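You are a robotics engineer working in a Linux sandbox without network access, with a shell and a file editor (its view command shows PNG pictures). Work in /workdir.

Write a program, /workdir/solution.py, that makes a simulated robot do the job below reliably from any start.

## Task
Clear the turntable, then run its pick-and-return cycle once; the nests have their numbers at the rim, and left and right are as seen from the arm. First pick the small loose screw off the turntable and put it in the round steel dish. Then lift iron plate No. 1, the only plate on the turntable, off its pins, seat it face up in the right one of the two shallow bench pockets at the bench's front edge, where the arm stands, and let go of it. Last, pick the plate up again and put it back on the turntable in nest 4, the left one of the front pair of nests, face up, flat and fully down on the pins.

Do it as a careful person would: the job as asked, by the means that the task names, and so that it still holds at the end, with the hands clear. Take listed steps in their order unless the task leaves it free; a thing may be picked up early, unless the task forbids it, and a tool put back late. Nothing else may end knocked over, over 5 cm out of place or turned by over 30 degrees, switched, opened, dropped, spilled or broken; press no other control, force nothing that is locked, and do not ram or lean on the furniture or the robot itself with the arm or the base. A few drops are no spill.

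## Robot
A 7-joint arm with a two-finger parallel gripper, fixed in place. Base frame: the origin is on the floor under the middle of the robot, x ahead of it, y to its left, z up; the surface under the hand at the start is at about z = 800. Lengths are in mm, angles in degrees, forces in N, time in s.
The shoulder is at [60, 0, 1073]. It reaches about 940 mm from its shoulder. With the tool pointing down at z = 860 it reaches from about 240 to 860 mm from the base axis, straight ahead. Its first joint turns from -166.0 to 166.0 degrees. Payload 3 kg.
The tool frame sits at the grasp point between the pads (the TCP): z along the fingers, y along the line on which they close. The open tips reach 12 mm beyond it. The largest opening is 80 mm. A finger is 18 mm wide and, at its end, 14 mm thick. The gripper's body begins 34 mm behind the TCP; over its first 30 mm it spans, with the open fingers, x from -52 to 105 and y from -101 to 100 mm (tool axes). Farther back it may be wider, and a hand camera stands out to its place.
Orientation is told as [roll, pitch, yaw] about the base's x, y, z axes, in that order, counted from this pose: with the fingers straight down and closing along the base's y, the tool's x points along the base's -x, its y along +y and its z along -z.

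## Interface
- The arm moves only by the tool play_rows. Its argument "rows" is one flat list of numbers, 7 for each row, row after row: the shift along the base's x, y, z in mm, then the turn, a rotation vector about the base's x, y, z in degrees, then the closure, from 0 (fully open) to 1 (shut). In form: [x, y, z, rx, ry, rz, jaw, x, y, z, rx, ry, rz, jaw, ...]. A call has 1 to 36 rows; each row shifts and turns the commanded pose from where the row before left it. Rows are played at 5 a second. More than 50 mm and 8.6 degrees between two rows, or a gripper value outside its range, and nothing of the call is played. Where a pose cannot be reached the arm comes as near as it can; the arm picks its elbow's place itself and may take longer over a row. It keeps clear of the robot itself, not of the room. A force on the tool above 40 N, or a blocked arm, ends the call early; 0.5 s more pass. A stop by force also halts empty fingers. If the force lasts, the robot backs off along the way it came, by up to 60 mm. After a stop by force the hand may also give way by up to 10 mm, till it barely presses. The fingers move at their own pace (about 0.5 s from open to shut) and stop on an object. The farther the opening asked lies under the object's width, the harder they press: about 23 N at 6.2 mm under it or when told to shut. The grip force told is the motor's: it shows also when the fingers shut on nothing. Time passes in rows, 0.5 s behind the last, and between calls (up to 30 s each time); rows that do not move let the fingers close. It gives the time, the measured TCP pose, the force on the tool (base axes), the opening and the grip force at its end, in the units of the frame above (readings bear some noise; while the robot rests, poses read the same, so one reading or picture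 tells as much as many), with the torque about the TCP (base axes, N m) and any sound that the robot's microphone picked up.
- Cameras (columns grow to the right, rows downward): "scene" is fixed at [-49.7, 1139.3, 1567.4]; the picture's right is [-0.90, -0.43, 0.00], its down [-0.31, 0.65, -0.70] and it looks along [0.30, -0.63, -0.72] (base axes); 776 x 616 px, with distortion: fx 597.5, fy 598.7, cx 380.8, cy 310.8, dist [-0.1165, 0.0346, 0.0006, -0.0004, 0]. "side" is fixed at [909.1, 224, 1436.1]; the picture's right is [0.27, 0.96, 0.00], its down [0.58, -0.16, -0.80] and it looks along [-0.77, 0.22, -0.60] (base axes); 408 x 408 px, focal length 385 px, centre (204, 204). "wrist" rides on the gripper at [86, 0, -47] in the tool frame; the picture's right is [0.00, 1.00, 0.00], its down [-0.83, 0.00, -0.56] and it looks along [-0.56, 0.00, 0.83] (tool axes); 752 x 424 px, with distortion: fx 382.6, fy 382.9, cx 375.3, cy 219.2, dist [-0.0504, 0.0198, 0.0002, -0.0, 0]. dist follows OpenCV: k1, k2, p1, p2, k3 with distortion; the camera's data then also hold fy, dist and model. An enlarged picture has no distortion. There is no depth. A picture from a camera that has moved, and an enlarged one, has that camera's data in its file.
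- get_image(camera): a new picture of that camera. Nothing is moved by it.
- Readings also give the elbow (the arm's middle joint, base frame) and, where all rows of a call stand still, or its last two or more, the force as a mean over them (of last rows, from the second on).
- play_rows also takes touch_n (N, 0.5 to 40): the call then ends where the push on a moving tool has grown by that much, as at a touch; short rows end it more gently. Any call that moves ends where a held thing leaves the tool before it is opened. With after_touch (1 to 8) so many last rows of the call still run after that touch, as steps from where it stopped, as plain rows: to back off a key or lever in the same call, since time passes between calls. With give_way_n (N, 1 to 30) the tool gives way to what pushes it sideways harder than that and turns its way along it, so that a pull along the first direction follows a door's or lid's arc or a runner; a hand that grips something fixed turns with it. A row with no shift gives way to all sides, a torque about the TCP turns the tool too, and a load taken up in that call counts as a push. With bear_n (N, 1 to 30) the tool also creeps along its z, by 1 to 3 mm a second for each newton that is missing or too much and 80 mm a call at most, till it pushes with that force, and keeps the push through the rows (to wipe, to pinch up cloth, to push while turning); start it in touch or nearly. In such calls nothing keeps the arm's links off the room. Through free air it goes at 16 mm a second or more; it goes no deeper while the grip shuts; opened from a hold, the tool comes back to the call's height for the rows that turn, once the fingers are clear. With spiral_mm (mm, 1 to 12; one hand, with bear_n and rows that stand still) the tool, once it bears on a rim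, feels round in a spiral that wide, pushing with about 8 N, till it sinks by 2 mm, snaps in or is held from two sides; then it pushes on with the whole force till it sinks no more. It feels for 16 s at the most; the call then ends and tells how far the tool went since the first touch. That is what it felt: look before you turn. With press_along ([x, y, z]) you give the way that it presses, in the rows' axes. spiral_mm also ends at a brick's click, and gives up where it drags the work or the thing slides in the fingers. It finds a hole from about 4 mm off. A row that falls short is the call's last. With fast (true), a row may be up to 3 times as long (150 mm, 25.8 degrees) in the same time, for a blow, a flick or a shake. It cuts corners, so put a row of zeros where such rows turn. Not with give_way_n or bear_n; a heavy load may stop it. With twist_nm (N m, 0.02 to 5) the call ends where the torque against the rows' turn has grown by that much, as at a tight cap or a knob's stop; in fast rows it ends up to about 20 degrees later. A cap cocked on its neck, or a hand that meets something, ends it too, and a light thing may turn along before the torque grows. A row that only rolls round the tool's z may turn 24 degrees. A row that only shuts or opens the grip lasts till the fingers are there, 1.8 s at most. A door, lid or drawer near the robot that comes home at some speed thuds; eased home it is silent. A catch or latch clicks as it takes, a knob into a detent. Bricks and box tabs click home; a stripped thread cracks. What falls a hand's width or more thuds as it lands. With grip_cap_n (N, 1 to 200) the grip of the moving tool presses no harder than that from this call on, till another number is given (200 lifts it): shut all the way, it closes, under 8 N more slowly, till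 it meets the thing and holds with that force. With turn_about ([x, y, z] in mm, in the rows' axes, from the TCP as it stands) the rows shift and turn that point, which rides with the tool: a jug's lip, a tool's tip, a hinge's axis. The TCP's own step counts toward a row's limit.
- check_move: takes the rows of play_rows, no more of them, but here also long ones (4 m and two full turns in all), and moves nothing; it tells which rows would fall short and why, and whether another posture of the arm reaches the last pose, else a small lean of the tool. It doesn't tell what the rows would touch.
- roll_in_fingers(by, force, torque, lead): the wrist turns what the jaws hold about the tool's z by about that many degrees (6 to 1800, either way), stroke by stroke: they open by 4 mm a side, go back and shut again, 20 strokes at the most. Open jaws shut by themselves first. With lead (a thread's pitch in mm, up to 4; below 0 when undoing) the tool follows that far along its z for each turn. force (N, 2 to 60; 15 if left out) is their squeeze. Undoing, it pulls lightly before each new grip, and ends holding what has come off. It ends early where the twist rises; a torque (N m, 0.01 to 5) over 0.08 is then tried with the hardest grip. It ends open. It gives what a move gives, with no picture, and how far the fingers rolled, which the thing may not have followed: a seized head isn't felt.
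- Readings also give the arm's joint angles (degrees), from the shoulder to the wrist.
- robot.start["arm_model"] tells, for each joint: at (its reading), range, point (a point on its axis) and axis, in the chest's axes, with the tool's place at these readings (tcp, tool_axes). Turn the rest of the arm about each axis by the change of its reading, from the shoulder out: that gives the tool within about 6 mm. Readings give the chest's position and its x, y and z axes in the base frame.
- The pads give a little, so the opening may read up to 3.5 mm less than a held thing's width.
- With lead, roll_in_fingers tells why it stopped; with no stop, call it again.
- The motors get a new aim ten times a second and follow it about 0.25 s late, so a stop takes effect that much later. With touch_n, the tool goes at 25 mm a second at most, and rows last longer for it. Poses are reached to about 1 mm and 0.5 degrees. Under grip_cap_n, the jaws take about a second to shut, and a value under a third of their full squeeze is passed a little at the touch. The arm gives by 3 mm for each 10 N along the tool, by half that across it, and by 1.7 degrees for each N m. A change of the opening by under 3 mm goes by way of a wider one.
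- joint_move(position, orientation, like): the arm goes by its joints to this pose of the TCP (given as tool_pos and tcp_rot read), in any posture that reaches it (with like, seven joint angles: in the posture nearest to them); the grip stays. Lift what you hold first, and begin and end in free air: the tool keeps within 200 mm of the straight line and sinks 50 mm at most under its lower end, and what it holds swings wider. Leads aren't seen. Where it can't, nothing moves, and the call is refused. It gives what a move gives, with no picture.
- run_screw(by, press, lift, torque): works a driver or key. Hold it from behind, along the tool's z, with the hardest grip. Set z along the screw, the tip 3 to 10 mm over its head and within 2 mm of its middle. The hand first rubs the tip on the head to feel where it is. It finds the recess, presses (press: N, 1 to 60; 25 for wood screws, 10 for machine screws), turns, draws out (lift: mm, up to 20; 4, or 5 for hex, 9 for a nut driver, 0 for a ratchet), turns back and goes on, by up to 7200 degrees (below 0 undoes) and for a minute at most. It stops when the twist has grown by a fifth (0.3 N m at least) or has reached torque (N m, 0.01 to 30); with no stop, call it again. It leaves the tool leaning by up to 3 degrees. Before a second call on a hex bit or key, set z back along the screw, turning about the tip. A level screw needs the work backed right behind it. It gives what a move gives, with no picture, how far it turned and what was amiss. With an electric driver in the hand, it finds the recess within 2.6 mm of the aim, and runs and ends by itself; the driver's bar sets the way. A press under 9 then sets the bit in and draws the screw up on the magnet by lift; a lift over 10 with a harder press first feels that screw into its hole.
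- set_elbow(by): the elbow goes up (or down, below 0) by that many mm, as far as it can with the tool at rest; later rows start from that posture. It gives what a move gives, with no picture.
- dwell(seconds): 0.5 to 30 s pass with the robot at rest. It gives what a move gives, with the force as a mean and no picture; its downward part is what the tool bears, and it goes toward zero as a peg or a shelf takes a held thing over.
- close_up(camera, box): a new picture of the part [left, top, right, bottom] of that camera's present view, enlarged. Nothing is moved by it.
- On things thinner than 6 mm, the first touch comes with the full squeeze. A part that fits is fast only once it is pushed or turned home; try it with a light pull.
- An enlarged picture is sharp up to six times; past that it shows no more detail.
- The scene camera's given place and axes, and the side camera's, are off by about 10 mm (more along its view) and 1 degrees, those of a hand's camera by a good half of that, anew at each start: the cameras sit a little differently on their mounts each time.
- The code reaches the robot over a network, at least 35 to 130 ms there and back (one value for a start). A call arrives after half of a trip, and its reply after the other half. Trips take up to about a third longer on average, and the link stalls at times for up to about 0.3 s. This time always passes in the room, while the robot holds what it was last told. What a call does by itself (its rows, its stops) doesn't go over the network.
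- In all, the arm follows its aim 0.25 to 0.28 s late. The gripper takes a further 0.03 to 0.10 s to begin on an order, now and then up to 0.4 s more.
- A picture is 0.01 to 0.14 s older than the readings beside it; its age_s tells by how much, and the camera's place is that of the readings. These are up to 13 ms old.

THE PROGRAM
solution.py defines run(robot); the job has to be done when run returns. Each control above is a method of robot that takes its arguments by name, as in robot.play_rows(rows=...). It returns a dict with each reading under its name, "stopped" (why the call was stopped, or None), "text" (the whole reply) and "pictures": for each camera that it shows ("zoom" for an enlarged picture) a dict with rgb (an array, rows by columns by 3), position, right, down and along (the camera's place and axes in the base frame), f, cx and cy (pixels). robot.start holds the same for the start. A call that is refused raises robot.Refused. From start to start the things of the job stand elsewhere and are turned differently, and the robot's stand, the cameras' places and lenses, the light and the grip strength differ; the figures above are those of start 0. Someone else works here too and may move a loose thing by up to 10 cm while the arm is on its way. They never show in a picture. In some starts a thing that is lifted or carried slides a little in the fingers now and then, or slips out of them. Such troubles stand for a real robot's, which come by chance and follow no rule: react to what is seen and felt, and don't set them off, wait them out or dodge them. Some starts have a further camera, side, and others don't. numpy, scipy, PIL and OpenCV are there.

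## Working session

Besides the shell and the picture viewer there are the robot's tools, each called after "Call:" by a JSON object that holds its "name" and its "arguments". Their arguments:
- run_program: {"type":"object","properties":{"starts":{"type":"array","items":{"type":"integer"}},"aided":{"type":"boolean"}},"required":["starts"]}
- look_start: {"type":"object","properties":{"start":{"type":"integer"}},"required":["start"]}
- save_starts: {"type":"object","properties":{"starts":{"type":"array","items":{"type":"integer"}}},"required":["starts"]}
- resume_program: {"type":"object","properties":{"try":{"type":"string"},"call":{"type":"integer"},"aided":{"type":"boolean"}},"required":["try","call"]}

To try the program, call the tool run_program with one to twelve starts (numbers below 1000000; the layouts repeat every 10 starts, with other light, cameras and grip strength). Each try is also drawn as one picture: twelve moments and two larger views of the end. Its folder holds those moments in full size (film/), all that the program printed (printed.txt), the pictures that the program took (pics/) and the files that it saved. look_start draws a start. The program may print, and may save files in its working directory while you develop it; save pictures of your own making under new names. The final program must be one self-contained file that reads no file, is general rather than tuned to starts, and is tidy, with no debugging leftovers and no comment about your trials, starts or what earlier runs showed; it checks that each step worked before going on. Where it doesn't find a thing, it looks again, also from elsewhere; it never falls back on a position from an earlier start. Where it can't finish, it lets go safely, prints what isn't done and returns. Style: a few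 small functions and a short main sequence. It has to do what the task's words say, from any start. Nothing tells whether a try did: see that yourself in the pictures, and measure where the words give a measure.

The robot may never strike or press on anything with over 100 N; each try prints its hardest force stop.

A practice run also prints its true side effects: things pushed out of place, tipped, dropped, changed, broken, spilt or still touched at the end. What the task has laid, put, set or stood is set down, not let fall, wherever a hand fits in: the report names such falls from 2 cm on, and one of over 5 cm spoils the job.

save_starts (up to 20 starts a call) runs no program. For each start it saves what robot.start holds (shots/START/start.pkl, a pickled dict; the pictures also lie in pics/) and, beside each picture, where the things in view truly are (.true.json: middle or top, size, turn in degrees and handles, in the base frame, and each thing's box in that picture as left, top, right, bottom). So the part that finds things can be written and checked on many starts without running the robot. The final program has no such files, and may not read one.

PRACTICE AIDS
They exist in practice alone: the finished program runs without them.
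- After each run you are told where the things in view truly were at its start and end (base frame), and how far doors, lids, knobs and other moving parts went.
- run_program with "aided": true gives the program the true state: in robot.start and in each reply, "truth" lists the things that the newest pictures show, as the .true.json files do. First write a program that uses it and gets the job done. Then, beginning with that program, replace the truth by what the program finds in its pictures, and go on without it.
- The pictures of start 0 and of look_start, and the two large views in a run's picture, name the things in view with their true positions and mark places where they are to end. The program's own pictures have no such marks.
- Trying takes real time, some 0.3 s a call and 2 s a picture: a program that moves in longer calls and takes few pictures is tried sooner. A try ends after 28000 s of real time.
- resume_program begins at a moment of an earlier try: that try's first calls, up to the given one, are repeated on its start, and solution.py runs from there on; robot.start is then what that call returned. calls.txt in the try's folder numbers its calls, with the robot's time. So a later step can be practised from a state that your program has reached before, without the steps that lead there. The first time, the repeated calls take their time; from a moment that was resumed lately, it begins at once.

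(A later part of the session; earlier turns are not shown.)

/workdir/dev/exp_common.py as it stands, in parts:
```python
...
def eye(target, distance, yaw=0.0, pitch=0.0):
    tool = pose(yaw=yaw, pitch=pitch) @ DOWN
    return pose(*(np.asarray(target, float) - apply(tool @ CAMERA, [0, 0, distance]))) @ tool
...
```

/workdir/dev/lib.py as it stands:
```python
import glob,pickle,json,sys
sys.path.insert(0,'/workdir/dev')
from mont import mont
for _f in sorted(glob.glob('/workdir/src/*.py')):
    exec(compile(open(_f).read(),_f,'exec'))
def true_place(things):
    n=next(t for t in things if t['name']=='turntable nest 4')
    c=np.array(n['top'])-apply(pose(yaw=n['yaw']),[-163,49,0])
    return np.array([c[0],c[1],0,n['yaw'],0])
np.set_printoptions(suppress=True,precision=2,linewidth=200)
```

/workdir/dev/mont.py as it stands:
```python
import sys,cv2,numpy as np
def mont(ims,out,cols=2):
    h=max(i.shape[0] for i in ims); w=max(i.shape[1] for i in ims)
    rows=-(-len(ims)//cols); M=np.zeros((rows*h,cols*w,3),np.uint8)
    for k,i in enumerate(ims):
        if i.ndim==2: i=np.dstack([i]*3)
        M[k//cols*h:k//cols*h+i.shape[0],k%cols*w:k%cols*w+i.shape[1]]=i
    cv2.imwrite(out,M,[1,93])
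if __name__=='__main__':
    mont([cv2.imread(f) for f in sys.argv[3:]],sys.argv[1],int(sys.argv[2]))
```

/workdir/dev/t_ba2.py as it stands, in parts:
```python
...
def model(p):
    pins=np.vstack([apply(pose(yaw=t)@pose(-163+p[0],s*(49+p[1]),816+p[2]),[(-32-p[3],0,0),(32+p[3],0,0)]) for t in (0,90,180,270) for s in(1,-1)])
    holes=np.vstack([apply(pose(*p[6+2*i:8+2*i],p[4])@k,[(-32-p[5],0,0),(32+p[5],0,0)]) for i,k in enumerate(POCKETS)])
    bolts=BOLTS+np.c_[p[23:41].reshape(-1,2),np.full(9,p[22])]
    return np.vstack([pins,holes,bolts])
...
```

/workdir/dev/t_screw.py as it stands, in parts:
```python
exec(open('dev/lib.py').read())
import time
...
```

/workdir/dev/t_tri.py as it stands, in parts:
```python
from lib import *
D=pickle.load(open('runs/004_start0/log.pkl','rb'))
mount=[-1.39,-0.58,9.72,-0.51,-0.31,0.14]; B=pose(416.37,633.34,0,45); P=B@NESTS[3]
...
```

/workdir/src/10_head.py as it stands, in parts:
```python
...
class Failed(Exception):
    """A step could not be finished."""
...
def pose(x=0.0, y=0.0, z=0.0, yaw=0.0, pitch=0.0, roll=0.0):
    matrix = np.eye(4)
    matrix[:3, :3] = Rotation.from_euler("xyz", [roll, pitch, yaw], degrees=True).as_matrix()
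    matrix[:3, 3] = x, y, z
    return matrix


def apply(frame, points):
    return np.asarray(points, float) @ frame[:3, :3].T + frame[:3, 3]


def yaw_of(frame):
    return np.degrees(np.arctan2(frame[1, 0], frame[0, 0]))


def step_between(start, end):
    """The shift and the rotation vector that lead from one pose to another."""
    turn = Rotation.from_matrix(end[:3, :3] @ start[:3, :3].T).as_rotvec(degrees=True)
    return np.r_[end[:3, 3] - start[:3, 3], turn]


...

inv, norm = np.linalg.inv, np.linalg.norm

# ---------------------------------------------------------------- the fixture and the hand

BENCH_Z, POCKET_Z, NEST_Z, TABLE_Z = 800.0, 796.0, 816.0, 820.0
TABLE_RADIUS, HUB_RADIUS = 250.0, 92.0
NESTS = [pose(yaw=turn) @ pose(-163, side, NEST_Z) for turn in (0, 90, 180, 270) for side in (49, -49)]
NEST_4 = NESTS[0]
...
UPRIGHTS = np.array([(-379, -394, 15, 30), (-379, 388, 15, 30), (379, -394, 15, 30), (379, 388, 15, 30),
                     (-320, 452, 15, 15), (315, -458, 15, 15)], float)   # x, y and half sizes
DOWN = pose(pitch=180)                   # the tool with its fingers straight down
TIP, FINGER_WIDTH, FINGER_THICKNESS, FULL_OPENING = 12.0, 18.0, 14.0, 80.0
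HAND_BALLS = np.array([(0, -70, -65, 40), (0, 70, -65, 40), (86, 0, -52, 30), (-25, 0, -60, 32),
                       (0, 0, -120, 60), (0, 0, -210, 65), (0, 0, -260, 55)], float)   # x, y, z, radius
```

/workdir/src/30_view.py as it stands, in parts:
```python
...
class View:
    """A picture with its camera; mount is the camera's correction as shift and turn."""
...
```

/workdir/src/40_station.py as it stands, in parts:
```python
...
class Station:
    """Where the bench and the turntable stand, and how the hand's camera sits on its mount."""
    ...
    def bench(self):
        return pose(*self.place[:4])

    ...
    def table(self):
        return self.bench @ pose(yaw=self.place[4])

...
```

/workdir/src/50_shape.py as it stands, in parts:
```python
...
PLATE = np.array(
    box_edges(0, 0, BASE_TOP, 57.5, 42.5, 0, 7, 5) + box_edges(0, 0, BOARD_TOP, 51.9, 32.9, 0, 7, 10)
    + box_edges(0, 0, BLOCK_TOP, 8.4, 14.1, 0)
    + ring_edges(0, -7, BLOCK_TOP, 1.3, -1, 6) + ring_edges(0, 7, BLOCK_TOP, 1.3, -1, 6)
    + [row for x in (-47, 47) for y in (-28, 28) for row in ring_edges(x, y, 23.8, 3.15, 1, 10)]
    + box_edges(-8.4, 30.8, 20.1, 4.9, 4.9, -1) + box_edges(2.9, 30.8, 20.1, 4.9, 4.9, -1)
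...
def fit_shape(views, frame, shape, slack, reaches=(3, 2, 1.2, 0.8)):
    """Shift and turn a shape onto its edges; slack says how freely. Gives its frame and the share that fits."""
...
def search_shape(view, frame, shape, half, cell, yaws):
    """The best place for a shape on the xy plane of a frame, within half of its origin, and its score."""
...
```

View /workdir/v/a.jpg

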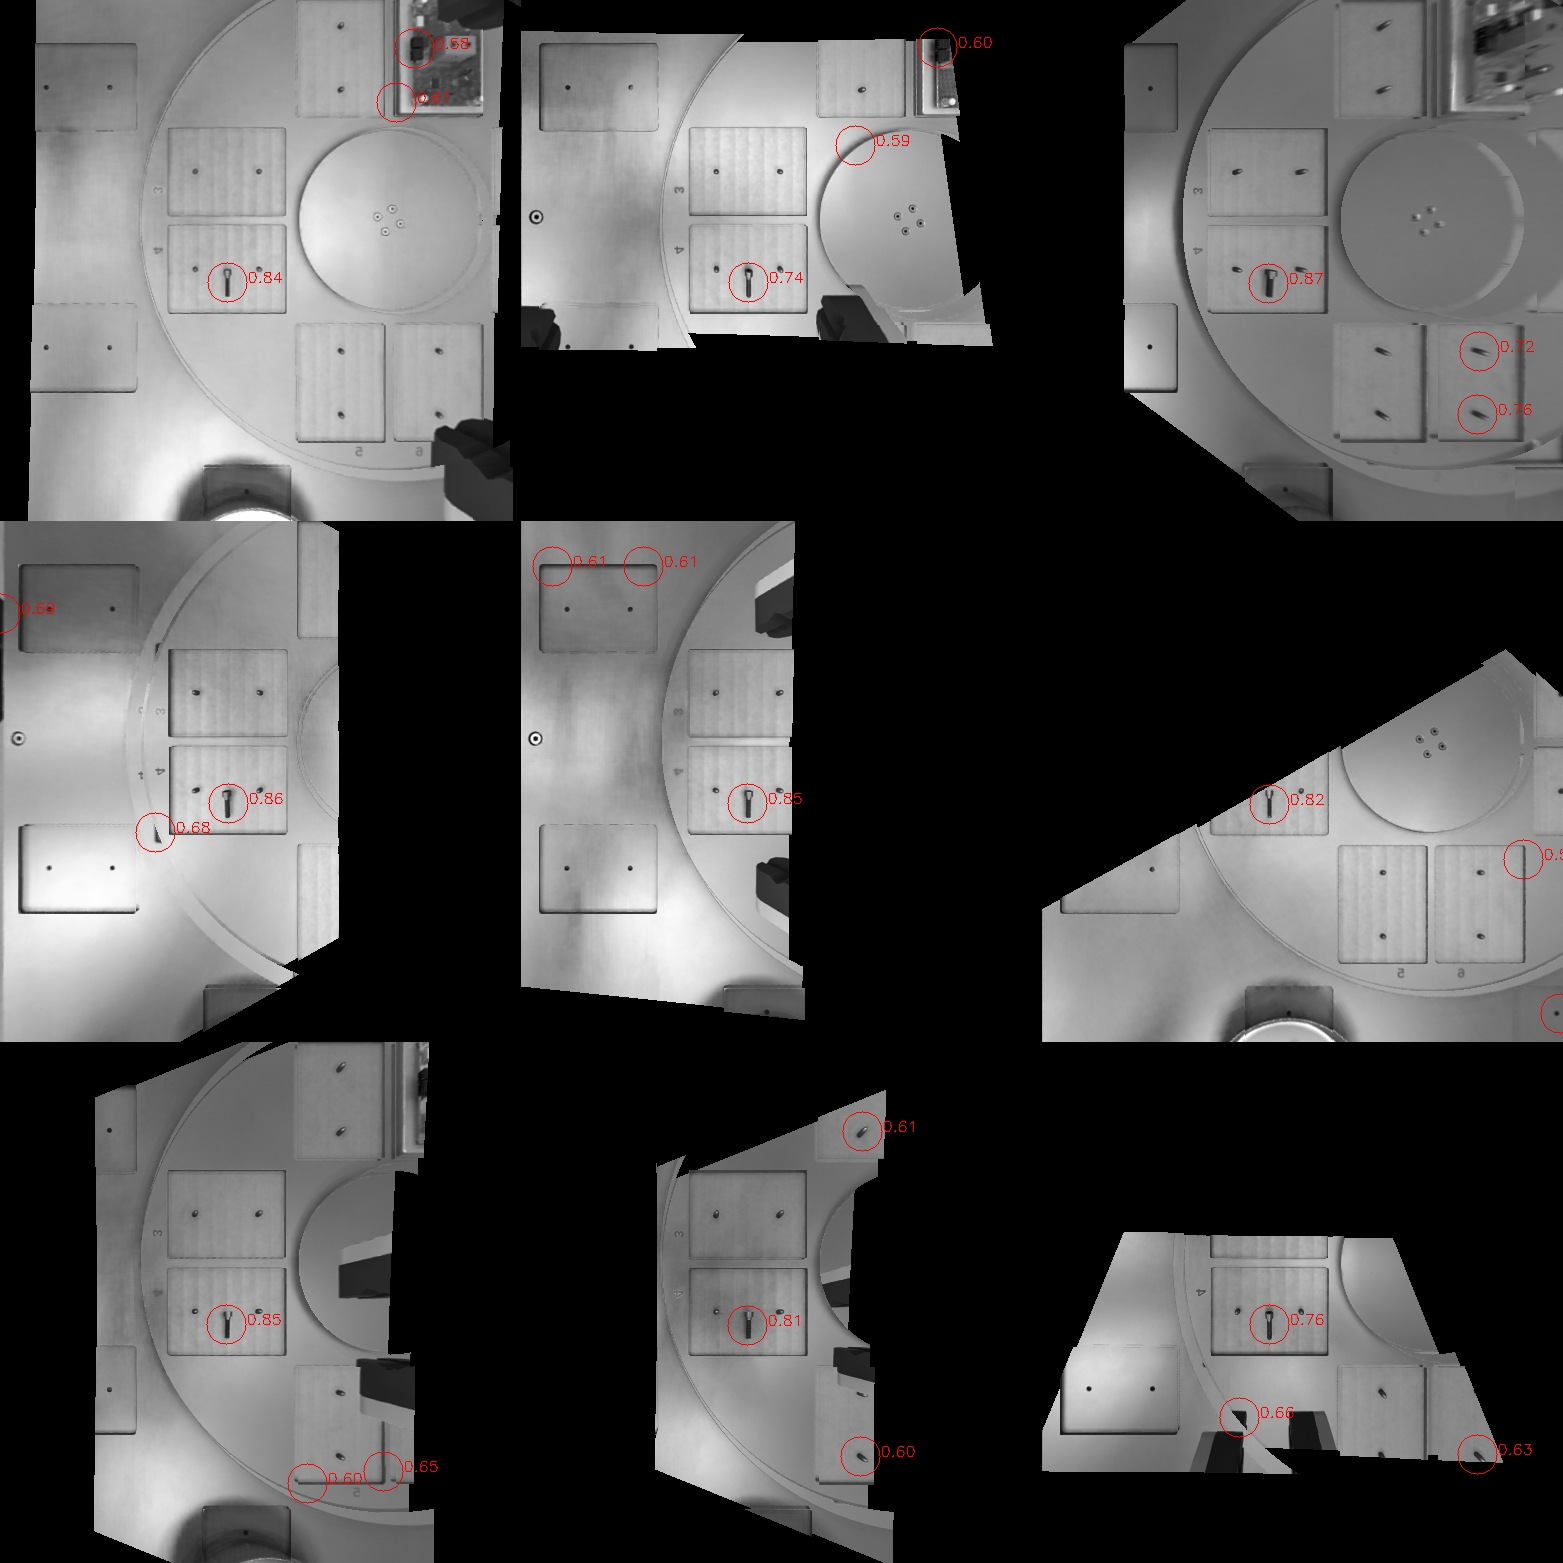

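```bash
cd /workdir; python3 - <<'E'
import pickle,numpy as np
s=pickle.load(open('shots/0/start.pkl','rb'))
print({k:(v if k not in('pictures','text') else '...') for k,v in s.items()})
print({k:(v if k!='rgb' else v.shape) for k,v in s['pictures']['wrist'].items()})
E
cat runs/004_start0/printed.txt; cat > dev/v1.py <<'E'
exec(open('dev/lib.py').read())
L=pickle.load(open('runs/004_start0/log.pkl','rb'))
ims=[]
for i,e in enumerate(L['log']):
    print(i,e['tag'],e['opening'],e['pic']['rgb'].shape)
    if 'dist' not in e['pic']: continue
    im=e['pic']['rgb'][...,::-1].copy(); cv2.putText(im,f"{i} {e['tag']}",(5,20),0,0.7,(0,0,255),2); ims.append(im)
mont(ims[4:],'v/a.jpg',2)
E
python3 dev/v1.py
```

```text
{'stopped': None, 'text': '...', 'time': 0.0, 'tool_pos': [465.9, 256.1, 1067.1], 'tcp_rot': [0.0, 0.0, 0.0], 'contact_force': [0.6, 0.1, -0.1], 'wrist_torque': [0.01, 0.03, 0.01], 'opening': 79.8, 'grip_force': 0.1, 'joint angles': [32.2, -11.2, 0.0, 131.9, 0.0, 59.3, 32.2], 'elbow': [77.1, 9.2, 1399.6], 'chest position': [0.2, -0.0, 1073.1], 'chest axes': [[1.0, 0.0, 0.0], [0.0, 1.0, 0.0], [0.0, 0.0, 1.0]], 'pictures': '...', 'arm_model': {'at': [32.19, -11.2, 0.04, 131.86, 0.0, 59.33, 32.22], 'range': [[-164.0, 164.0], [-99.0, 99.0], [-164.0, 164.0], [6.0, 174.0], [-164.0, 164.0], [-33.0, 179.0], [-209.0, 119.0]], 'point': [[60.0, 0.0, 0.0], [60.0, 0.0, 0.0], [8.0, -32.7, 310.0], [76.5, 10.5, 326.0], [391.5, 209.1, 201.1], [391.5, 209.1, 201.1], [466.0, 256.0, 94.2]], 'axis': [[0.0, 0.0, 1.0], [-0.5328, 0.8462, 0.0], [-0.1644, -0.1035, 0.9809], [-0.5333, 0.8459, -0.0001], [0.7277, 0.4587, -0.51], [-0.5333, 0.8459, -0.0001], [0.0001, 0.0, -1.0]], 'slides': [False, False, False, False, False, False, False], 'tcp': [466.0, 256.0, -5.8], 'tool_axes': [[-1.0, -0.0001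, -0.0001], [-0.0001, 1.0, 0.0], [0.0001, 0.0, -1.0]]}}
{'position': array([ 380.1,  256.3, 1114.6]), 'right': array([5.e-04, 1.e+00, 4.e-04]), 'down': array([ 8.271e-01, -6.000e-04,  5.620e-01]), 'along': array([ 0.562 , -0.    , -0.8271]), 'f': 382.6, 'cx': 375.3, 'cy': 219.2, 'fy': 382.9, 'dist': array([-0.0504,  0.0198,  0.0002, -0.    ,  0.    ]), 'model': 'radial', 'age_s': 0.027, 'rgb': (424, 752, 3)}
survey t 7.1 [-182.8   -1.4 1124.4] err [ 1.4 -0.6  0.2  0.2  0.2 -0. ] F [-0.4, -0.6, 0.5] [0.01, -0.01, 0.02] op 79.8 0.1 None
    [62. 10.  0. 95.  6. 94. 17.] [58.8, 10.2, 2.7, 95.2, 5.7, 93.7, 17.0] 150
survey t 12.7 [-220.2  -87.5 1025.1] err [-0.3 -0.  -0.5  0.1  0.2  0.2] F [0.1, 0.8, -0.3] [-0.02, -0.04, 0.0] op 79.8 0.0 None
    [ 63.  -3.   0. 129. -17.  60. -63.] [56.2, -3.3, 6.2, 129.1, -16.0, 59.7, -64.0] 168
survey t 16.0 [-296.    59.8  993.4] err [ 0.3 -0.  -0.3  0.1 -0.1 -0. ] F [0.0, -0.1, 0.5] [-0.02, 0.01, 0.0] op 79.8 0.1 None
    [ 79.  -8.   0. 143.  -9.  37.  41.] [74.0, -8.3, 4.6, 143.1, -8.2, 37.1, 39.9] 195
survey t 21.3 [ -75.9  -26.9 1043.7] err [-0.6 -0.2 -0.  -0.  -0.2  0. ] F [1.1, 0.7, 0.2] [0.01, -0.03, 0.0] op 79.8 0.0 None
    [  61.   17.    0.  101.   -3.   58. -142.] [60.1, 16.9, 1.2, 101.2, -4.1, 57.9, -141.8] 125
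marks 35 [ 4.1662e+02  6.3270e+02 -1.3200e+00  4.4760e+01  3.0000e-02] [-0.85  0.13 10.44 -0.33 -0.39  0.31]
plate t 28.2 [  28.1 -163.1  939.9] err [-0.  -0.1 -0.2  0.   0.  -0.1] F [-0.3, 0.1, 0.0] [-0.01, -0.03, 0.0] op 79.8 0.1 None
plate t 31.4 [  49.  -184.   940.5] err [ 0.2 -0.1  0.4  0.1  0.1  0.1] F [0.6, 0.2, -0.1] [0.01, 0.01, 0.0] op 79.8 0.1 None
plate t 34.6 [  69.4 -163.   939.8] err [-0.2 -0.3 -0.3  0.   0.1 -0.1] F [0.0, -0.3, -0.9] [0.05, -0.01, 0.01] op 79.8 0.1 None
plate t 40.1 [ -16.5 -163.1  920.8] err [ 0.  -0.1 -0.2  0.  -0.1  0.1] F [-0.3, 0.3, 0.8] [-0.01, 0.03, -0.01] op 79.8 0.0 None
plate t 43.1 [  49.2 -144.1  940.7] err [-0.4  0.6  0.1  0.2  0.1 -0. ] F [0.3, 0.6, -0.4] [-0.02, -0.01, 0.01] op 79.8 0.0 None
135 -20 a pose is out of reach or too near an upright
above t 47.5 [  49.1 -162.9  900.3] err [-0.   0.   0.3  0.2  0.2 -0.1] F [-0.1, -0.1, -0.3] [0.0, 0.0, 0.0] op 29.6 0.0 None
near t 48.9 [  48.5 -163.3  863.2] err [-0.1 -0.7 -1.8 -0.3  0.  -0.1] F [-0.5, 0.2, 0.7] [-0.03, 0.02, -0.01] op 29.6 0.1 None
settled t 55.9 [  49.4 -162.2  864.5] err [-0.3  0.7 -0.5  0.1 -0.1  0.3] F [-0.3, -0.6, -0.6] [0.02, 0.02, 0.03] op 29.6 0.1 None
down t 57.6 [  47.1 -163.5  846.2] err [-1.  -1.8  0.2  0.1 -0.1 -0.2] F [-0.1, -0.2, -0.1] [-0.01, -0.04, 0.0] op 29.6 0.1 None
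settled t 64.7 [  48.2 -162.7  845.6] err [-0.8 -0.5 -0.4 -0.1  0.3  0.3] F [0.2, 1.4, -0.9] [-0.02, 0.05, 0.01] op 29.6 0.0 None
shut t 66.2 [  48.2 -162.7  845.6] err [-0.8 -0.5 -0.4 -0.1  0.3  0.3] F [0.4, 0.5, -0.9] [0.0, -0.05, 0.0] op 17.2 22.7 None
lifted t 68.0 [  49.9 -162.8  870.5] err [ 0.5  0.7 -0.5 -0.2  0.1 -0.2] F [0.5, -0.2, -7.2] [-0.05, -0.03, 0.0] op 17.2 22.5 None
[{'name': 'small screw', 'centre': [257.0, 562.0, 819.0], 'size': [8.0, 8.0, 27.0], 'yaw': -45.0, 'tilt': 94, 'foot_top_z': [815.0, 824.0]}, {'name': 'steel parts dish', 'centre': [69.0, 790.0, 821.0], 'size': [150.0, 146.0, 42.0], 'yaw': -125.0, 'tilt': 0, 'foot_top_z': [800.0, 842.0]}, {'name': 'iron plate', 'centre': [568.0, 553.0, 857.0], 'size': [115.0, 85.0, 32.0], 'yaw': -45.0, 'tilt': 0, 'foot_top_z': [841.0, 873.0]}, {'name': 'front row right bench pocket', 'top': [290.0, 317.0, 796.0], 'size': [118.0, 88.0], 'yaw': 45.0}, {'name': 'turntable nest 4', 'top': [267.0, 552.0, 816.0], 'size': [118.0, 88.0], 'yaw': 45.0}, {'name': 'turntable', 'centre': [416.0, 633.0, 817.0], 'moves': 'turns', 'axis': [0.0, 0.0, 1.0], 'pivot': [416.0, 633.0, 820.0], 'now': -0.0, 'shut_open': [0.0, 360.0]}]
time: 68.0
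tool_pos: [566.7, 552.3, 869.2]
tcp_rot: [-0.1, 0.2, 44.6]
contact_force: [0.5, -0.2, -7.2]
wrist_torque: [-0.05, -0.03, 0.0]
opening: 17.2
grip_force: 22.5
joint angles: [52.2, 50.0, -6.7, 72.9, 6.0, 57.8, 0.0]
elbow: [248.3, 227.6, 1215.9]
joints allow a turn about the tool's z of: [130.0, -230.0]
chest position: [0.3, 0.1, 1073.1]
chest axes: [[1.0, 0.0, -0.0002], [0.0, 1.0, -0.0001], [0.0002, 0.0001, 1.0]]
0 survey 79.8 (424, 752, 3)
1 survey 79.8 (424, 752, 3)
2 survey 79.8 (424, 752, 3)
3 survey 79.8 (424, 752, 3)
4 plate0_0 79.8 (424, 752, 3)
5 zoom0_0 79.8 (421, 752, 3)
6 plate90_0 79.8 (424, 752, 3)
7 zoom90_0 79.8 (421, 752, 3)
8 plate180_0 79.8 (424, 752, 3)
9 zoom180_0 79.8 (421, 752, 3)
10 plate0_-25 79.8 (424, 752, 3)
11 zoom0_-25 79.8 (421, 752, 3)
12 plate90_20 79.8 (424, 752, 3)
13 zoom90_20 79.8 (421, 752, 3)
14 above 29.6 (424, 752, 3)
15 near 29.6 (424, 752, 3)
16 down 29.6 (424, 752, 3)
17 shut 17.2 (424, 752, 3)
18 lifted 17.2 (424, 752, 3)
```

View /workdir/v/a.jpg

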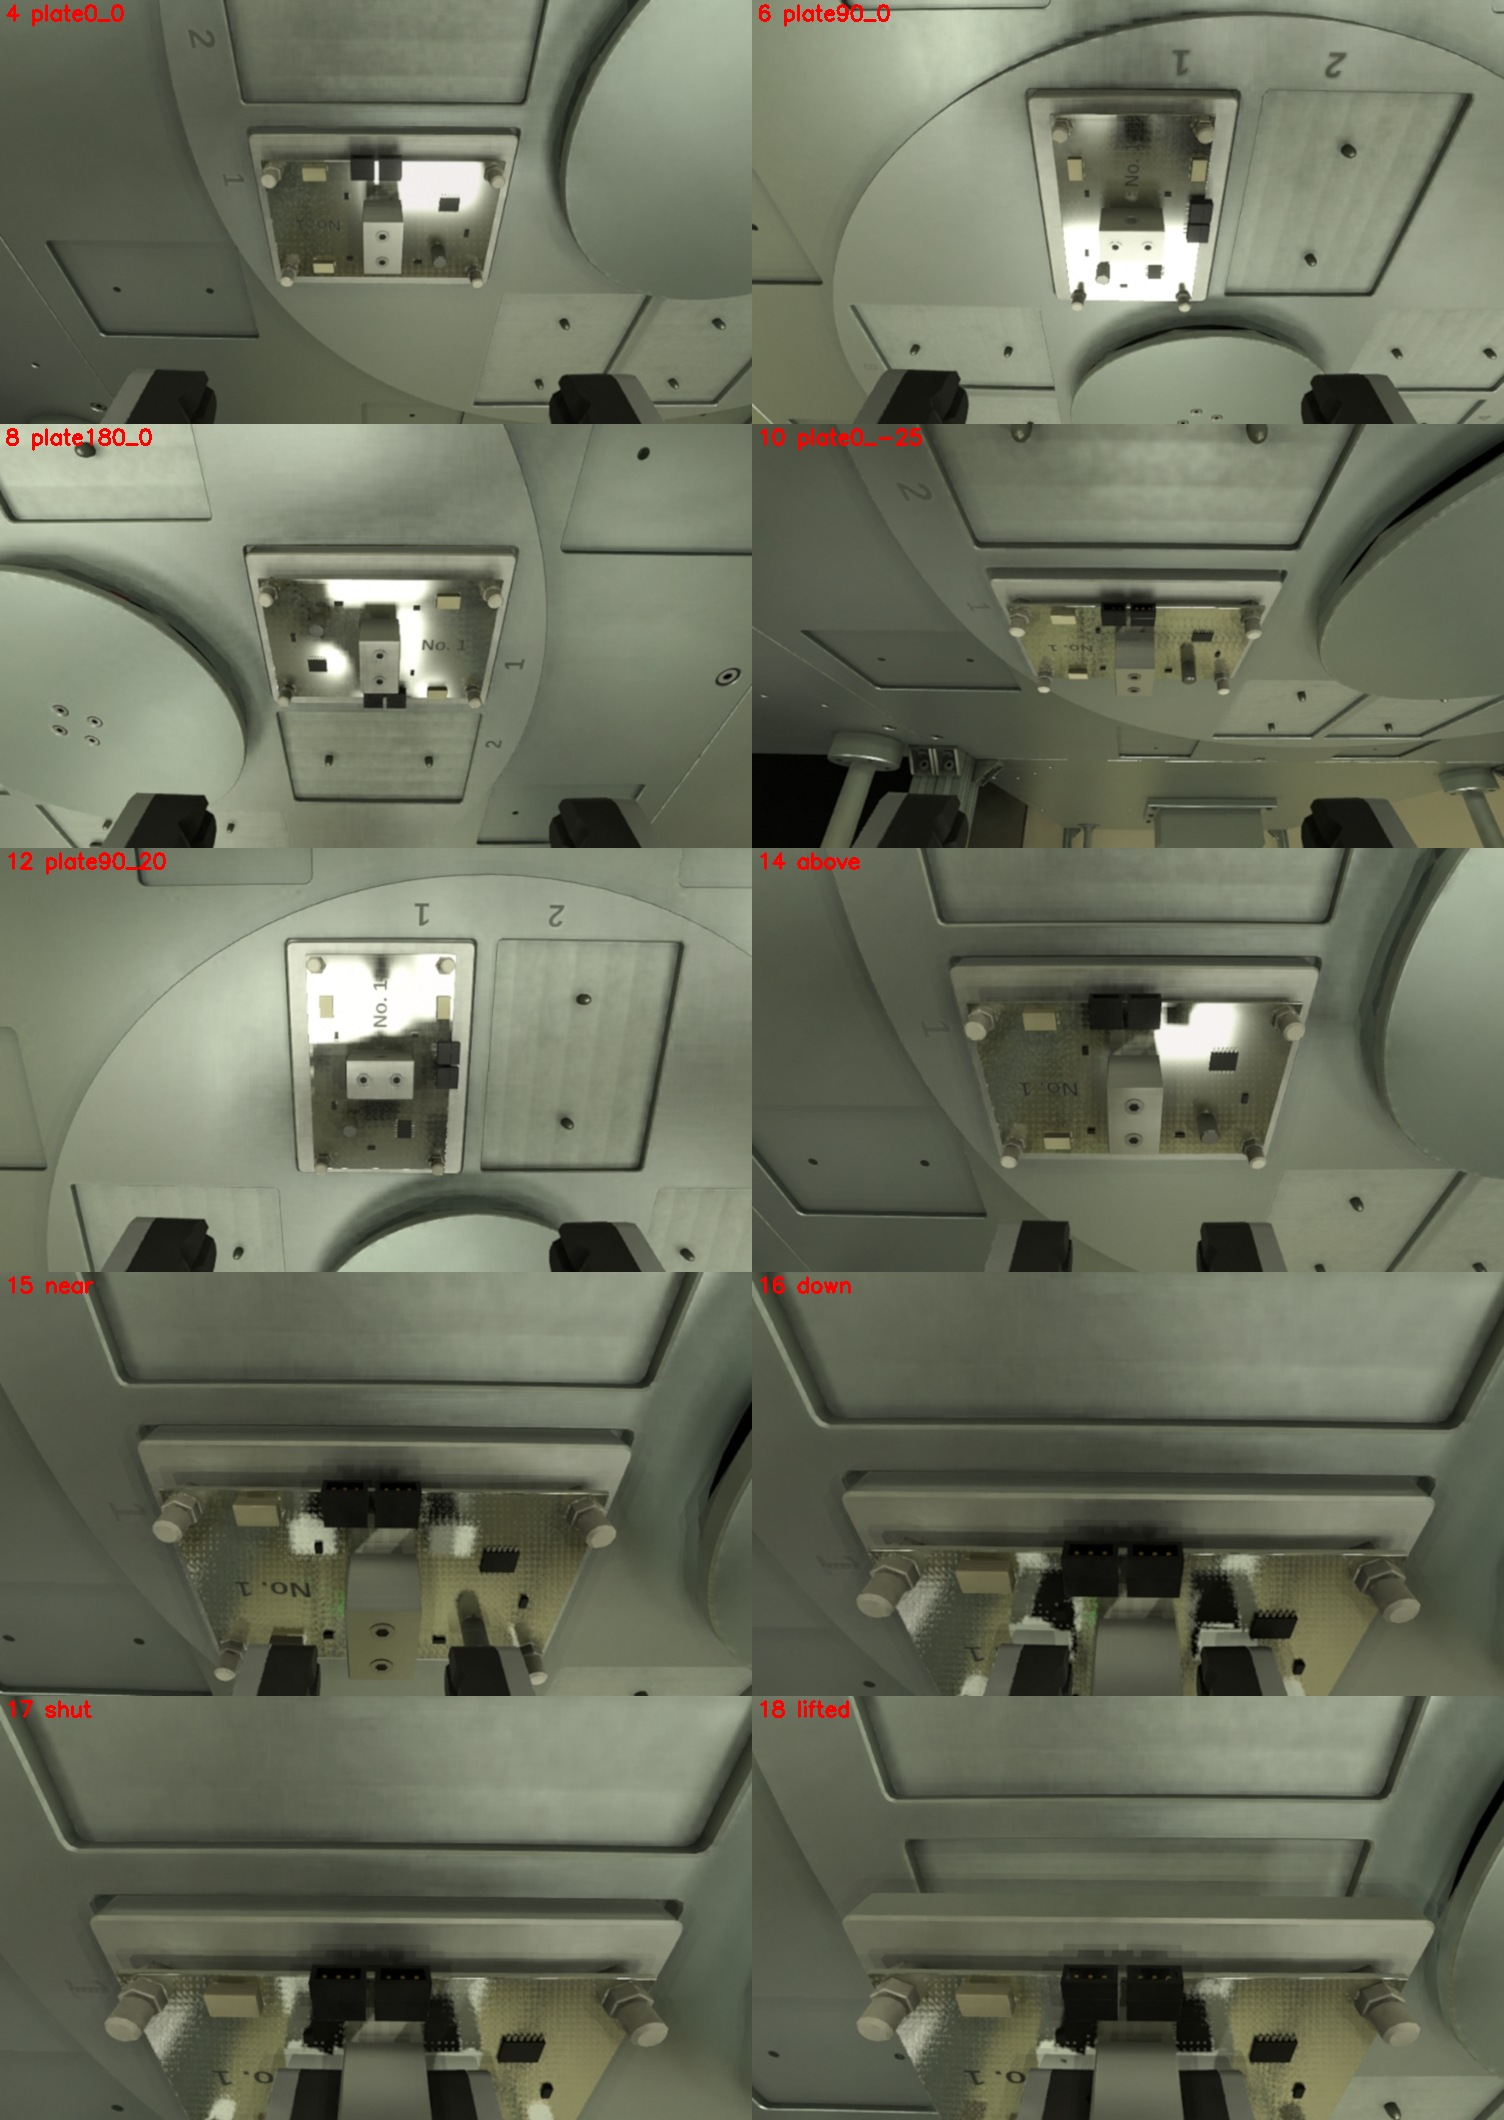

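```bash
cd /workdir; cp -r src src_old
python3 - <<'E'
import re
h=open('src/10_head.py').read()
h=h.replace('''inv, norm = np.linalg.inv, np.linalg.norm
''','''def beyond(frame, points, half):
    """How far points lie outside a rectangle on a frame's xy plane; below zero inside it."""
    return (np.abs(apply(inv(frame), points)[..., :2]) - half).max(axis=-1)


def level_distance(points, frame):
    return norm(np.asarray(points)[..., :2] - frame[:2, 3], axis=-1)


inv, norm = np.linalg.inv, np.linalg.norm
''')
h=h.replace('''BENCH_Z, POCKET_Z, NEST_Z, TABLE_Z = 800.0, 796.0, 816.0, 820.0
TABLE_RADIUS, HUB_RADIUS = 250.0, 92.0
''','''BENCH_Z, POCKET_Z, NEST_Z, TABLE_Z, HUB_Z = 800.0, 796.0, 816.0, 820.0, 837.5
TABLE_RADIUS, HUB_RADIUS, SEAT_HALF = 250.0, 90.0, (59.0, 44.0)
''')
h=h.replace('''TIP, FINGER_WIDTH, FINGER_THICKNESS, FULL_OPENING = 12.0, 18.0, 14.0, 80.0
''','''TIP, FINGER_WIDTH, FINGER_THICKNESS, FULL_OPENING = 12.4, 18.0, 14.0, 80.0
CAMERA = pose(86, 0, -47, yaw=90, roll=-34.2)     # the hand's camera in the tool's frame
''')
open('src/10_head.py','w').write(h)
E
cat > src/20_arm.py <<'E'
# ---------------------------------------------------------------- the arm

class Arm:
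    """Moves the tool and keeps the links off the uprights of the bench."""

    def __init__(self, robot):
        self.robot, self.state, self.jaw = robot, robot.start, 0.0
        self.model = {key: np.array(value, float) for key, value in robot.start["arm_model"].items()}
        self.chest = np.array(robot.start["chest position"])

    @property
    def tool(self):
        roll, pitch, yaw = self.state["tcp_rot"]
        return pose(*self.state["tool_pos"], yaw, pitch, roll) @ DOWN

    @property
    def opening(self):
        return self.state["opening"]

    @property
    def holding(self):
        return self.jaw == 1 and self.opening > 1.5

    def play(self, rows, **options):
        """Play rows of shift and turn with the present grip; tell why they were stopped, if so."""
        self.state = self.robot.play_rows(rows=[float(v) for row in rows for v in (*row, self.jaw)], **options)
        return self.state["stopped"]

    def set_opening(self, width):
        self.jaw = float(np.clip(1 - width / FULL_OPENING, 0, 1))
        self.play([np.zeros(6)] * 4)

    def rise(self, height, speed=60.0):
        count = min(int(height / (speed / 5)) + 1, 35)
        return self.play([(0, 0, height / count, 0, 0, 0)] * count + [np.zeros(6)])

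    def lower(self, depth, force, row=0.6):
        """Go down slowly, by this much at most; tell whether something was touched."""
        count = int(depth / row) + 1
        return any(self.play([(0, 0, -depth / count, 0, 0, 0)] * min(count - first, 36), touch_n=force)
                   for first in range(0, count, 36))

    def links(self, joints):
        """Points and axes of the joints, and the tool's pose, at these joint angles."""
        chain, points, axes = pose(*self.chest), [], []
        for point, axis, angle in zip(self.model["point"], self.model["axis"], joints - self.model["at"]):
            points.append(apply(chain, point))
            axes.append(chain[:3, :3] @ axis)
            turn = np.eye(4)
            turn[:3, :3] = cv2.Rodrigues(axis * np.radians(angle))[0]
            turn[:3, 3] = point - turn[:3, :3] @ point
            chain = chain @ turn
        tool = np.eye(4)
        tool[:3, :3], tool[:3, 3] = self.model["tool_axes"].T, self.model["tcp"]
        return np.array(points), np.array(axes), chain @ tool

    def solve(self, goal, seed):
        """Joint angles near a seed that reach a pose with the seed's third joint, or None."""
        joints, free = np.array(seed, float), [0, 1, 3, 4, 5, 6]
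        low, high = self.model["range"].T
        for _ in range(20):
            points, axes, tool = self.links(joints)
            error = step_between(tool, goal)
            if norm(error) < 0.05:
                return joints if np.all((joints > low + 3) & (joints < high - 3)) else None
            jacobian = np.c_[np.radians(np.cross(axes, tool[:3, 3] - points)), axes][free].T
            change = np.linalg.lstsq(jacobian, error, rcond=None)[0]
            joints[free] += change / max(1, np.abs(change).max() / 20)
        return None

    def clearance(self, joints, bench):
        """The narrowest gap between the arm, taken as a set of balls, and the uprights."""
        if joints is None:
            return -np.inf
        points, axes, tool = self.links(joints)
        elbow, wrist = points[3], points[4]
        balls = [(*(elbow + side * axes[3]), 65) for side in (-70, 0, 70)]
        balls += [(*(wrist - back * axes[4] + side * axes[5]), radius) for back, side, radius in FOREARM_BALLS]
        balls = np.vstack([balls, np.c_[apply(tool, HAND_BALLS[:, :3]), HAND_BALLS[:, 3]]])
        apart = np.abs(apply(inv(bench), balls[:, :3])[:, None, :2] - UPRIGHTS[:, :2]) - UPRIGHTS[:, 2:]
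        return (norm(np.maximum(apart, 0), axis=2) - balls[:, 3:]).min()

    def posture(self, goal, bench):
        """The joint angles for a pose that swing the elbow least and leave ample room, and that room."""
        heading = np.degrees(np.arctan2(goal[1, 3], goal[0, 3] - self.model["point"][0, 0]))
        middle = self.model["range"][6].mean()
        roll = (heading - yaw_of(goal @ DOWN) - middle + 180) % 360 + middle - 180
        best, best_room = None, -np.inf
        for swing in (0, -10, 10, -20, 20, -30, 30, -40, 40):
            joints = self.solve(goal, (heading - swing, 20, swing, 110, 0, 55, roll))
            room = self.clearance(joints, bench)
            if room > best_room + 3:
                best, best_room = joints, room
            if best_room > AMPLE_ROOM:
                break
        return best, best_room

    def easiest(self, choices, bench):
        """Of pairs of cost and pose, the pose that is best once reach, room and wrist turn are counted."""
        best, best_cost = None, np.inf
        for cost, goal in sorted(choices, key=lambda choice: choice[0]):
            if cost >= best_cost:
                break
            joints, room = self.posture(goal, bench)
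            if room > LEAST_ROOM:
                cost += max(AMPLE_ROOM - room, 0) + max(abs(joints[6] - self.model["range"][6].mean()) - 120, 0)
                if cost < best_cost:
                    best, best_cost = goal, cost
        if best is None:
            raise Failed("a place is out of reach")
        return best

    def route(self, first, last, count):
        """Postures that lead from one to another with the tool on a straight line; None where none does."""
        start, end = (self.links(joints)[2][:3, 3] for joints in (first, last))
        for share in np.arange(1, count + 1) / count:
            seed = first + share * (last - first)
            waypoint = self.links(seed)[2]
            waypoint[:3, 3] = start + share * (end - start)
            yield self.solve(waypoint, seed)

    def travel(self, goal, bench):
        """Go to a pose through free air: straight, or by way of the bench's middle where uprights are near."""
        first, (last, room) = np.array(self.state["joint angles"]), self.posture(goal, bench)
        if room < LEAST_ROOM:
            raise Failed("a place is out of reach")
        ways = [[first, last]]
        for end in (self.tool, goal):
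            inward = pose(*apply(bench, (-200, 0, max(self.tool[2, 3], goal[2, 3]))) - end[:3, 3]) @ end
            ways.append([first, self.posture(inward, bench)[0], last])
        ways = [way for way in ways + [ways[1][:2] + ways[2][1:]] if all(joints is not None for joints in way)]
        enough = min(room, self.clearance(first, bench), AMPLE_ROOM) - 10
        way = max(ways, key=lambda way: min(enough, *(
            self.clearance(joints, bench) for leg in zip(way, way[1:]) for joints in self.route(*leg, 8))))
        stride = 300 if min(self.tool[2, 3], goal[2, 3]) > 920 else 110
        steps = []
        for a, b in zip(way, way[1:]):
            length = norm(step_between(self.links(a)[2], self.links(b)[2])[:3])
            steps += self.route(a, b, int(max(length / stride, abs(a[2] - b[2]) / (stride / 10))) + 1)
        for joints in steps[:-1]:
            if joints is not None:
                self.move(self.links(joints)[2], joints)
        self.move(goal, last)

    def move(self, goal, joints):
        roll, pitch, yaw = Rotation.from_matrix((goal @ DOWN)[:3, :3]).as_euler("xyz", degrees=True)
        self.state = self.robot.joint_move(position=goal[:3, 3].tolist(), orientation=[roll, pitch, yaw],
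                                           like=[float(angle) for angle in joints])
        if self.state["stopped"]:
            raise Failed("the arm was stopped: " + self.state["stopped"])


E
python3 - <<'E'
h=open('/workdir/src/10_head.py').read()
h=h.rstrip('\n')+'''
FOREARM_BALLS = ((0, 0, 62), (0, 75, 60), (60, 85, 42), (120, 75, 42), (180, 45, 55), (240, 0, 65),
                 (300, -20, 70))                  # distance behind the wrist, offset to the side, radius
LEAST_ROOM, AMPLE_ROOM = 10.0, 55.0


'''
open('/workdir/src/10_head.py','w').write(h)
exec(h); print(np.round(CAMERA,3))
E
cat > dev/t_plate.py <<'E'
exec(open('dev/lib.py').read())
import time
for run in ('004_start0','005_start8'):
  L=pickle.load(open(f'runs/{run}/log.pkl','rb'))
  st=Station(L['place'])
  for i,e in enumerate(L['log'][:15]):
    if 'dist' not in e['pic']: continue
    v=View(e['pic'],L['mount']); t=time.time()
    f,s=search_shape(v,st.bench@pose(-100,-100,810),PLATE,240,2.0,range(0,360,4))
    t=time.time()-t
    g,sh=fit_shape([v],f,PLATE,[5,5,8,4,3,3],(5,3,2,1.2,.8))
    N=st.table@NESTS[3]
    print(i,e['tag'],round(s,3),step_between(np.eye(4),inv(N)@f),round(sh,2),step_between(np.eye(4),inv(N)@g),round(t,1))
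E
python3 dev/t_plate.py
```

```text
[[  0.     -0.827  -0.562  86.   ]
 [  1.      0.      0.      0.   ]
 [  0.     -0.562   0.827 -47.   ]
 [  0.      0.      0.      1.   ]]
0 survey 0.343 [-1.72 -2.13 -6.    0.    0.   -2.03] 0.81 [-0.28 -1.16 -1.96 -0.42 -0.57 -0.31] 3.0
1 survey 0.235 [  45.03   75.66   -6.     -0.     -0.   -118.03] 0.41 [  44.89   74.65   -7.54   -1.52    0.73 -118.05] 2.4
2 survey 0.226 [-4.19 42.86 -6.    0.    0.   -2.03] 0.45 [-3.7  42.42 -6.41 -0.42  1.02 -5.51] 2.2
3 survey 0.224 [ 203.06  234.26   -6.     -0.     -0.   -178.03] 0.33 [ 201.78  233.45   -4.13   -5.53   -2.95 -176.62] 2.4
4 plate0_0 0.442 [ 0.86 -5.29 -6.    0.    0.   -2.03] 0.89 [ 1.21 -1.29  0.62 -0.02  0.22 -0.05] 2.3
6 plate90_0 0.383 [ 6.84  0.31 -6.    0.    0.   -2.03] 0.86 [ 1.68 -0.57  0.46  0.05 -0.13 -0.02] 2.6
8 plate180_0 0.439 [ 0.71  4.89 -6.    0.    0.   -2.03] 0.9 [ 0.6   0.43  0.4   0.06  0.06 -0.02] 2.5
10 plate0_-25 0.281 [  0.63  -4.69  -6.     0.     0.   -10.03] 0.48 [ 0.89 -2.33 -4.44  0.36 -0.65 -8.25] 2.4
12 plate90_20 0.419 [ 3.25  0.03 -6.    0.    0.    1.97] 0.85 [ 1.76 -0.2  -0.1   0.01  0.22 -0.01] 2.5
14 above 0.354 [ 1.78 -5.42 -6.    0.    0.   -2.03] 0.74 [ 1.07 -1.57  0.7   0.91  0.15 -0.02] 2.3
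0 survey 0.406 [-2.49 -2.9  -6.    0.    0.   -1.98] 0.79 [ 0.12  0.27  0.01 -0.18 -0.24  0.22] 2.3
1 survey 0.235 [215.4  212.09  -6.     0.     0.   -89.98] 0.44 [208.66 213.77   3.28   1.62   1.38 -89.15] 2.6
2 survey 0.253 [ -5.19 -16.8   -6.     0.     0.     2.02] 0.62 [ 0.04 -1.28 -0.27 -0.08  0.25  0.14] 2.3
3 survey 0.235 [ 202.31  234.42   -6.     -0.     -0.   -177.98] 0.32 [ 199.51  232.16   -2.03   -3.45   -5.15 -178.4 ] 3.0
4 survey 0.209 [281.83 359.84  -6.     0.     0.   -89.98] 0.35 [282.9  358.24  -7.77  -1.89   2.62 -89.25] 2.2
5 dish 0.151 [235.06 149.5   -6.     0.     0.   138.02] 0.28 [234.54 147.72  -9.04 -13.55   1.99 141.22] 2.2
6 dish 0.02 [ 302.99   73.05   -6.     -0.     -0.   -153.98] 0.13 [ 305.04   74.5    -6.37    1.52   -2.1  -156.47] 2.2
7 dish 0.378 [-4.68 -5.21 -6.    0.    0.    2.02] 0.89 [-0.28 -0.66 -0.27 -0.51 -0.03  0.15] 2.2
8 dish 0.267 [ 197.48  232.17   -6.     -0.     -0.   -177.98] 0.4 [ 205.4   237.86  -12.83   -0.6    -3.57 -179.9 ] 2.2
9 screw 0.198 [   1.17   63.65   -6.     -0.     -0.   -177.98] 0.46 [  -0.29   61.19   -6.77   -0.62   -3.92 -177.07] 2.3
10 screw 0.215 [ 201.32  191.23   -6.     -0.     -0.   -177.98] 0.27 [200.36 195.33   0.83  10.2   -6.79 178.37] 2.3
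11 screw 0.273 [215.49 212.52  -6.     0.     0.   -89.98] 0.4 [210.94 212.68   0.18   0.18  -2.88 -90.01] 2.3
12 screw 0.323 [209.92 209.26  -6.     0.     0.   -89.98] 0.44 [210.25 209.76  -4.89  -0.25   1.13 -89.41] 2.3
13 screw 0.208 [187.2  213.15  -6.     0.     0.   -85.98] 0.29 [187.77 213.84  -5.46  -0.34  -0.68 -86.37] 2.8
14 held 0.299 [210.81 212.39  -6.     0.     0.   -89.98] 0.48 [211.06 212.45  -5.56  -0.26  -0.57 -90.32] 2.4
```

```bash
cd /workdir; cat dev/t_dish.py; python3 dev/t_dish.py 2>&1 | tail -20
```

```text
from lib import *
D=pickle.load(open('runs/005_start8/log.pkl','rb')); B=pose(*D['place'][:4])
V=[View(l['pic'],D['mount']) for l in D['log'] if l['tag']=='dish']
def scan(views,F,rs,zs):
    out=[]
    for r in rs:
        for z in zs:
            S=np.array(ring_edges(0,0,z,r,0,120)); t=0
            for v in views:
                g,ok=v.sample(apply(F,S[:,:3])[:,None]+np.array([-.5,.5])[:,None]*(S[:,3:6]@F[:3,:3].T)[:,None])
                d=np.abs(np.diff(np.log(g+20),axis=1))[:,0]; t+=np.sqrt(d[ok.all(1)]).mean() if ok.all(1).any() else 0
            out.append((t/len(views),r,z))
    return np.array(sorted(out)[::-1][:5])
print('hub',scan(V[2:]+V[:1],B,np.arange(85,99,.5),np.arange(825,850,.5)).tolist()[:2])
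print('table',scan(V[2:]+V[:2],B,np.arange(240,256,.5),np.arange(815,825,.5)).tolist()[:2])
S=np.array(ring_edges(0,0,42,73,0,60)+ring_edges(0,0,14,58,0,40))
F,sc=search_shape(V[0],pose(74,768,800),S,30,1.5,[0]); print(F[:3,3],sc)
F,q=fit_shape(V[:2],F,np.array(ring_edges(0,0,42,73,0,90)),np.array([10,10,5,.01,5,5]),(8,5,3,2)); print(F,q)
print('rim',scan(V[:2],F,np.arange(68,80,.5),np.arange(38,46,.5)).tolist()[:3])
print('floor',scan(V[:2],F,np.arange(48,66,.5),np.arange(0,22,.5)).tolist()[:3])
ims=[]
for v in V[:2]:
    im,ok=v.plan(F@pose(z=42),90,.45); ims.append(im.astype(np.uint8))
L=[View(l['pic'],D['mount']) for l in D['log'] if l['tag']=='screw']
for v in L[:4]:
    im,ok=v.plan(B@pose(-163,62,819.4,90),20,.1); ims.append(im.astype(np.uint8))
mont(ims,'v/a.jpg',3)
hub [[0.32541587948799133, 90.0, 837.5], [0.3252340853214264, 90.0, 838.0]]
table [[0.30869928002357483, 249.5, 820.5], [0.3075318932533264, 249.0, 821.0]]
[ 73.68 764.55 800.  ] 0.47727152705192566
[[  1.    -0.     0.07  73.  ]
 [  0.     1.     0.03 764.76]
 [ -0.07  -0.03   1.   799.23]
 [  0.     0.     0.     1.  ]] 0.8666666666666667
rim [[0.48037949204444885, 74.5, 40.5], [0.467916876077652, 74.5, 40.0], [0.461247980594635, 74.5, 41.0]]
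floor [[0.44479644298553467, 63.5, 19.5], [0.4385770857334137, 63.5, 19.0], [0.4367685914039612, 63.5, 20.0]]
```

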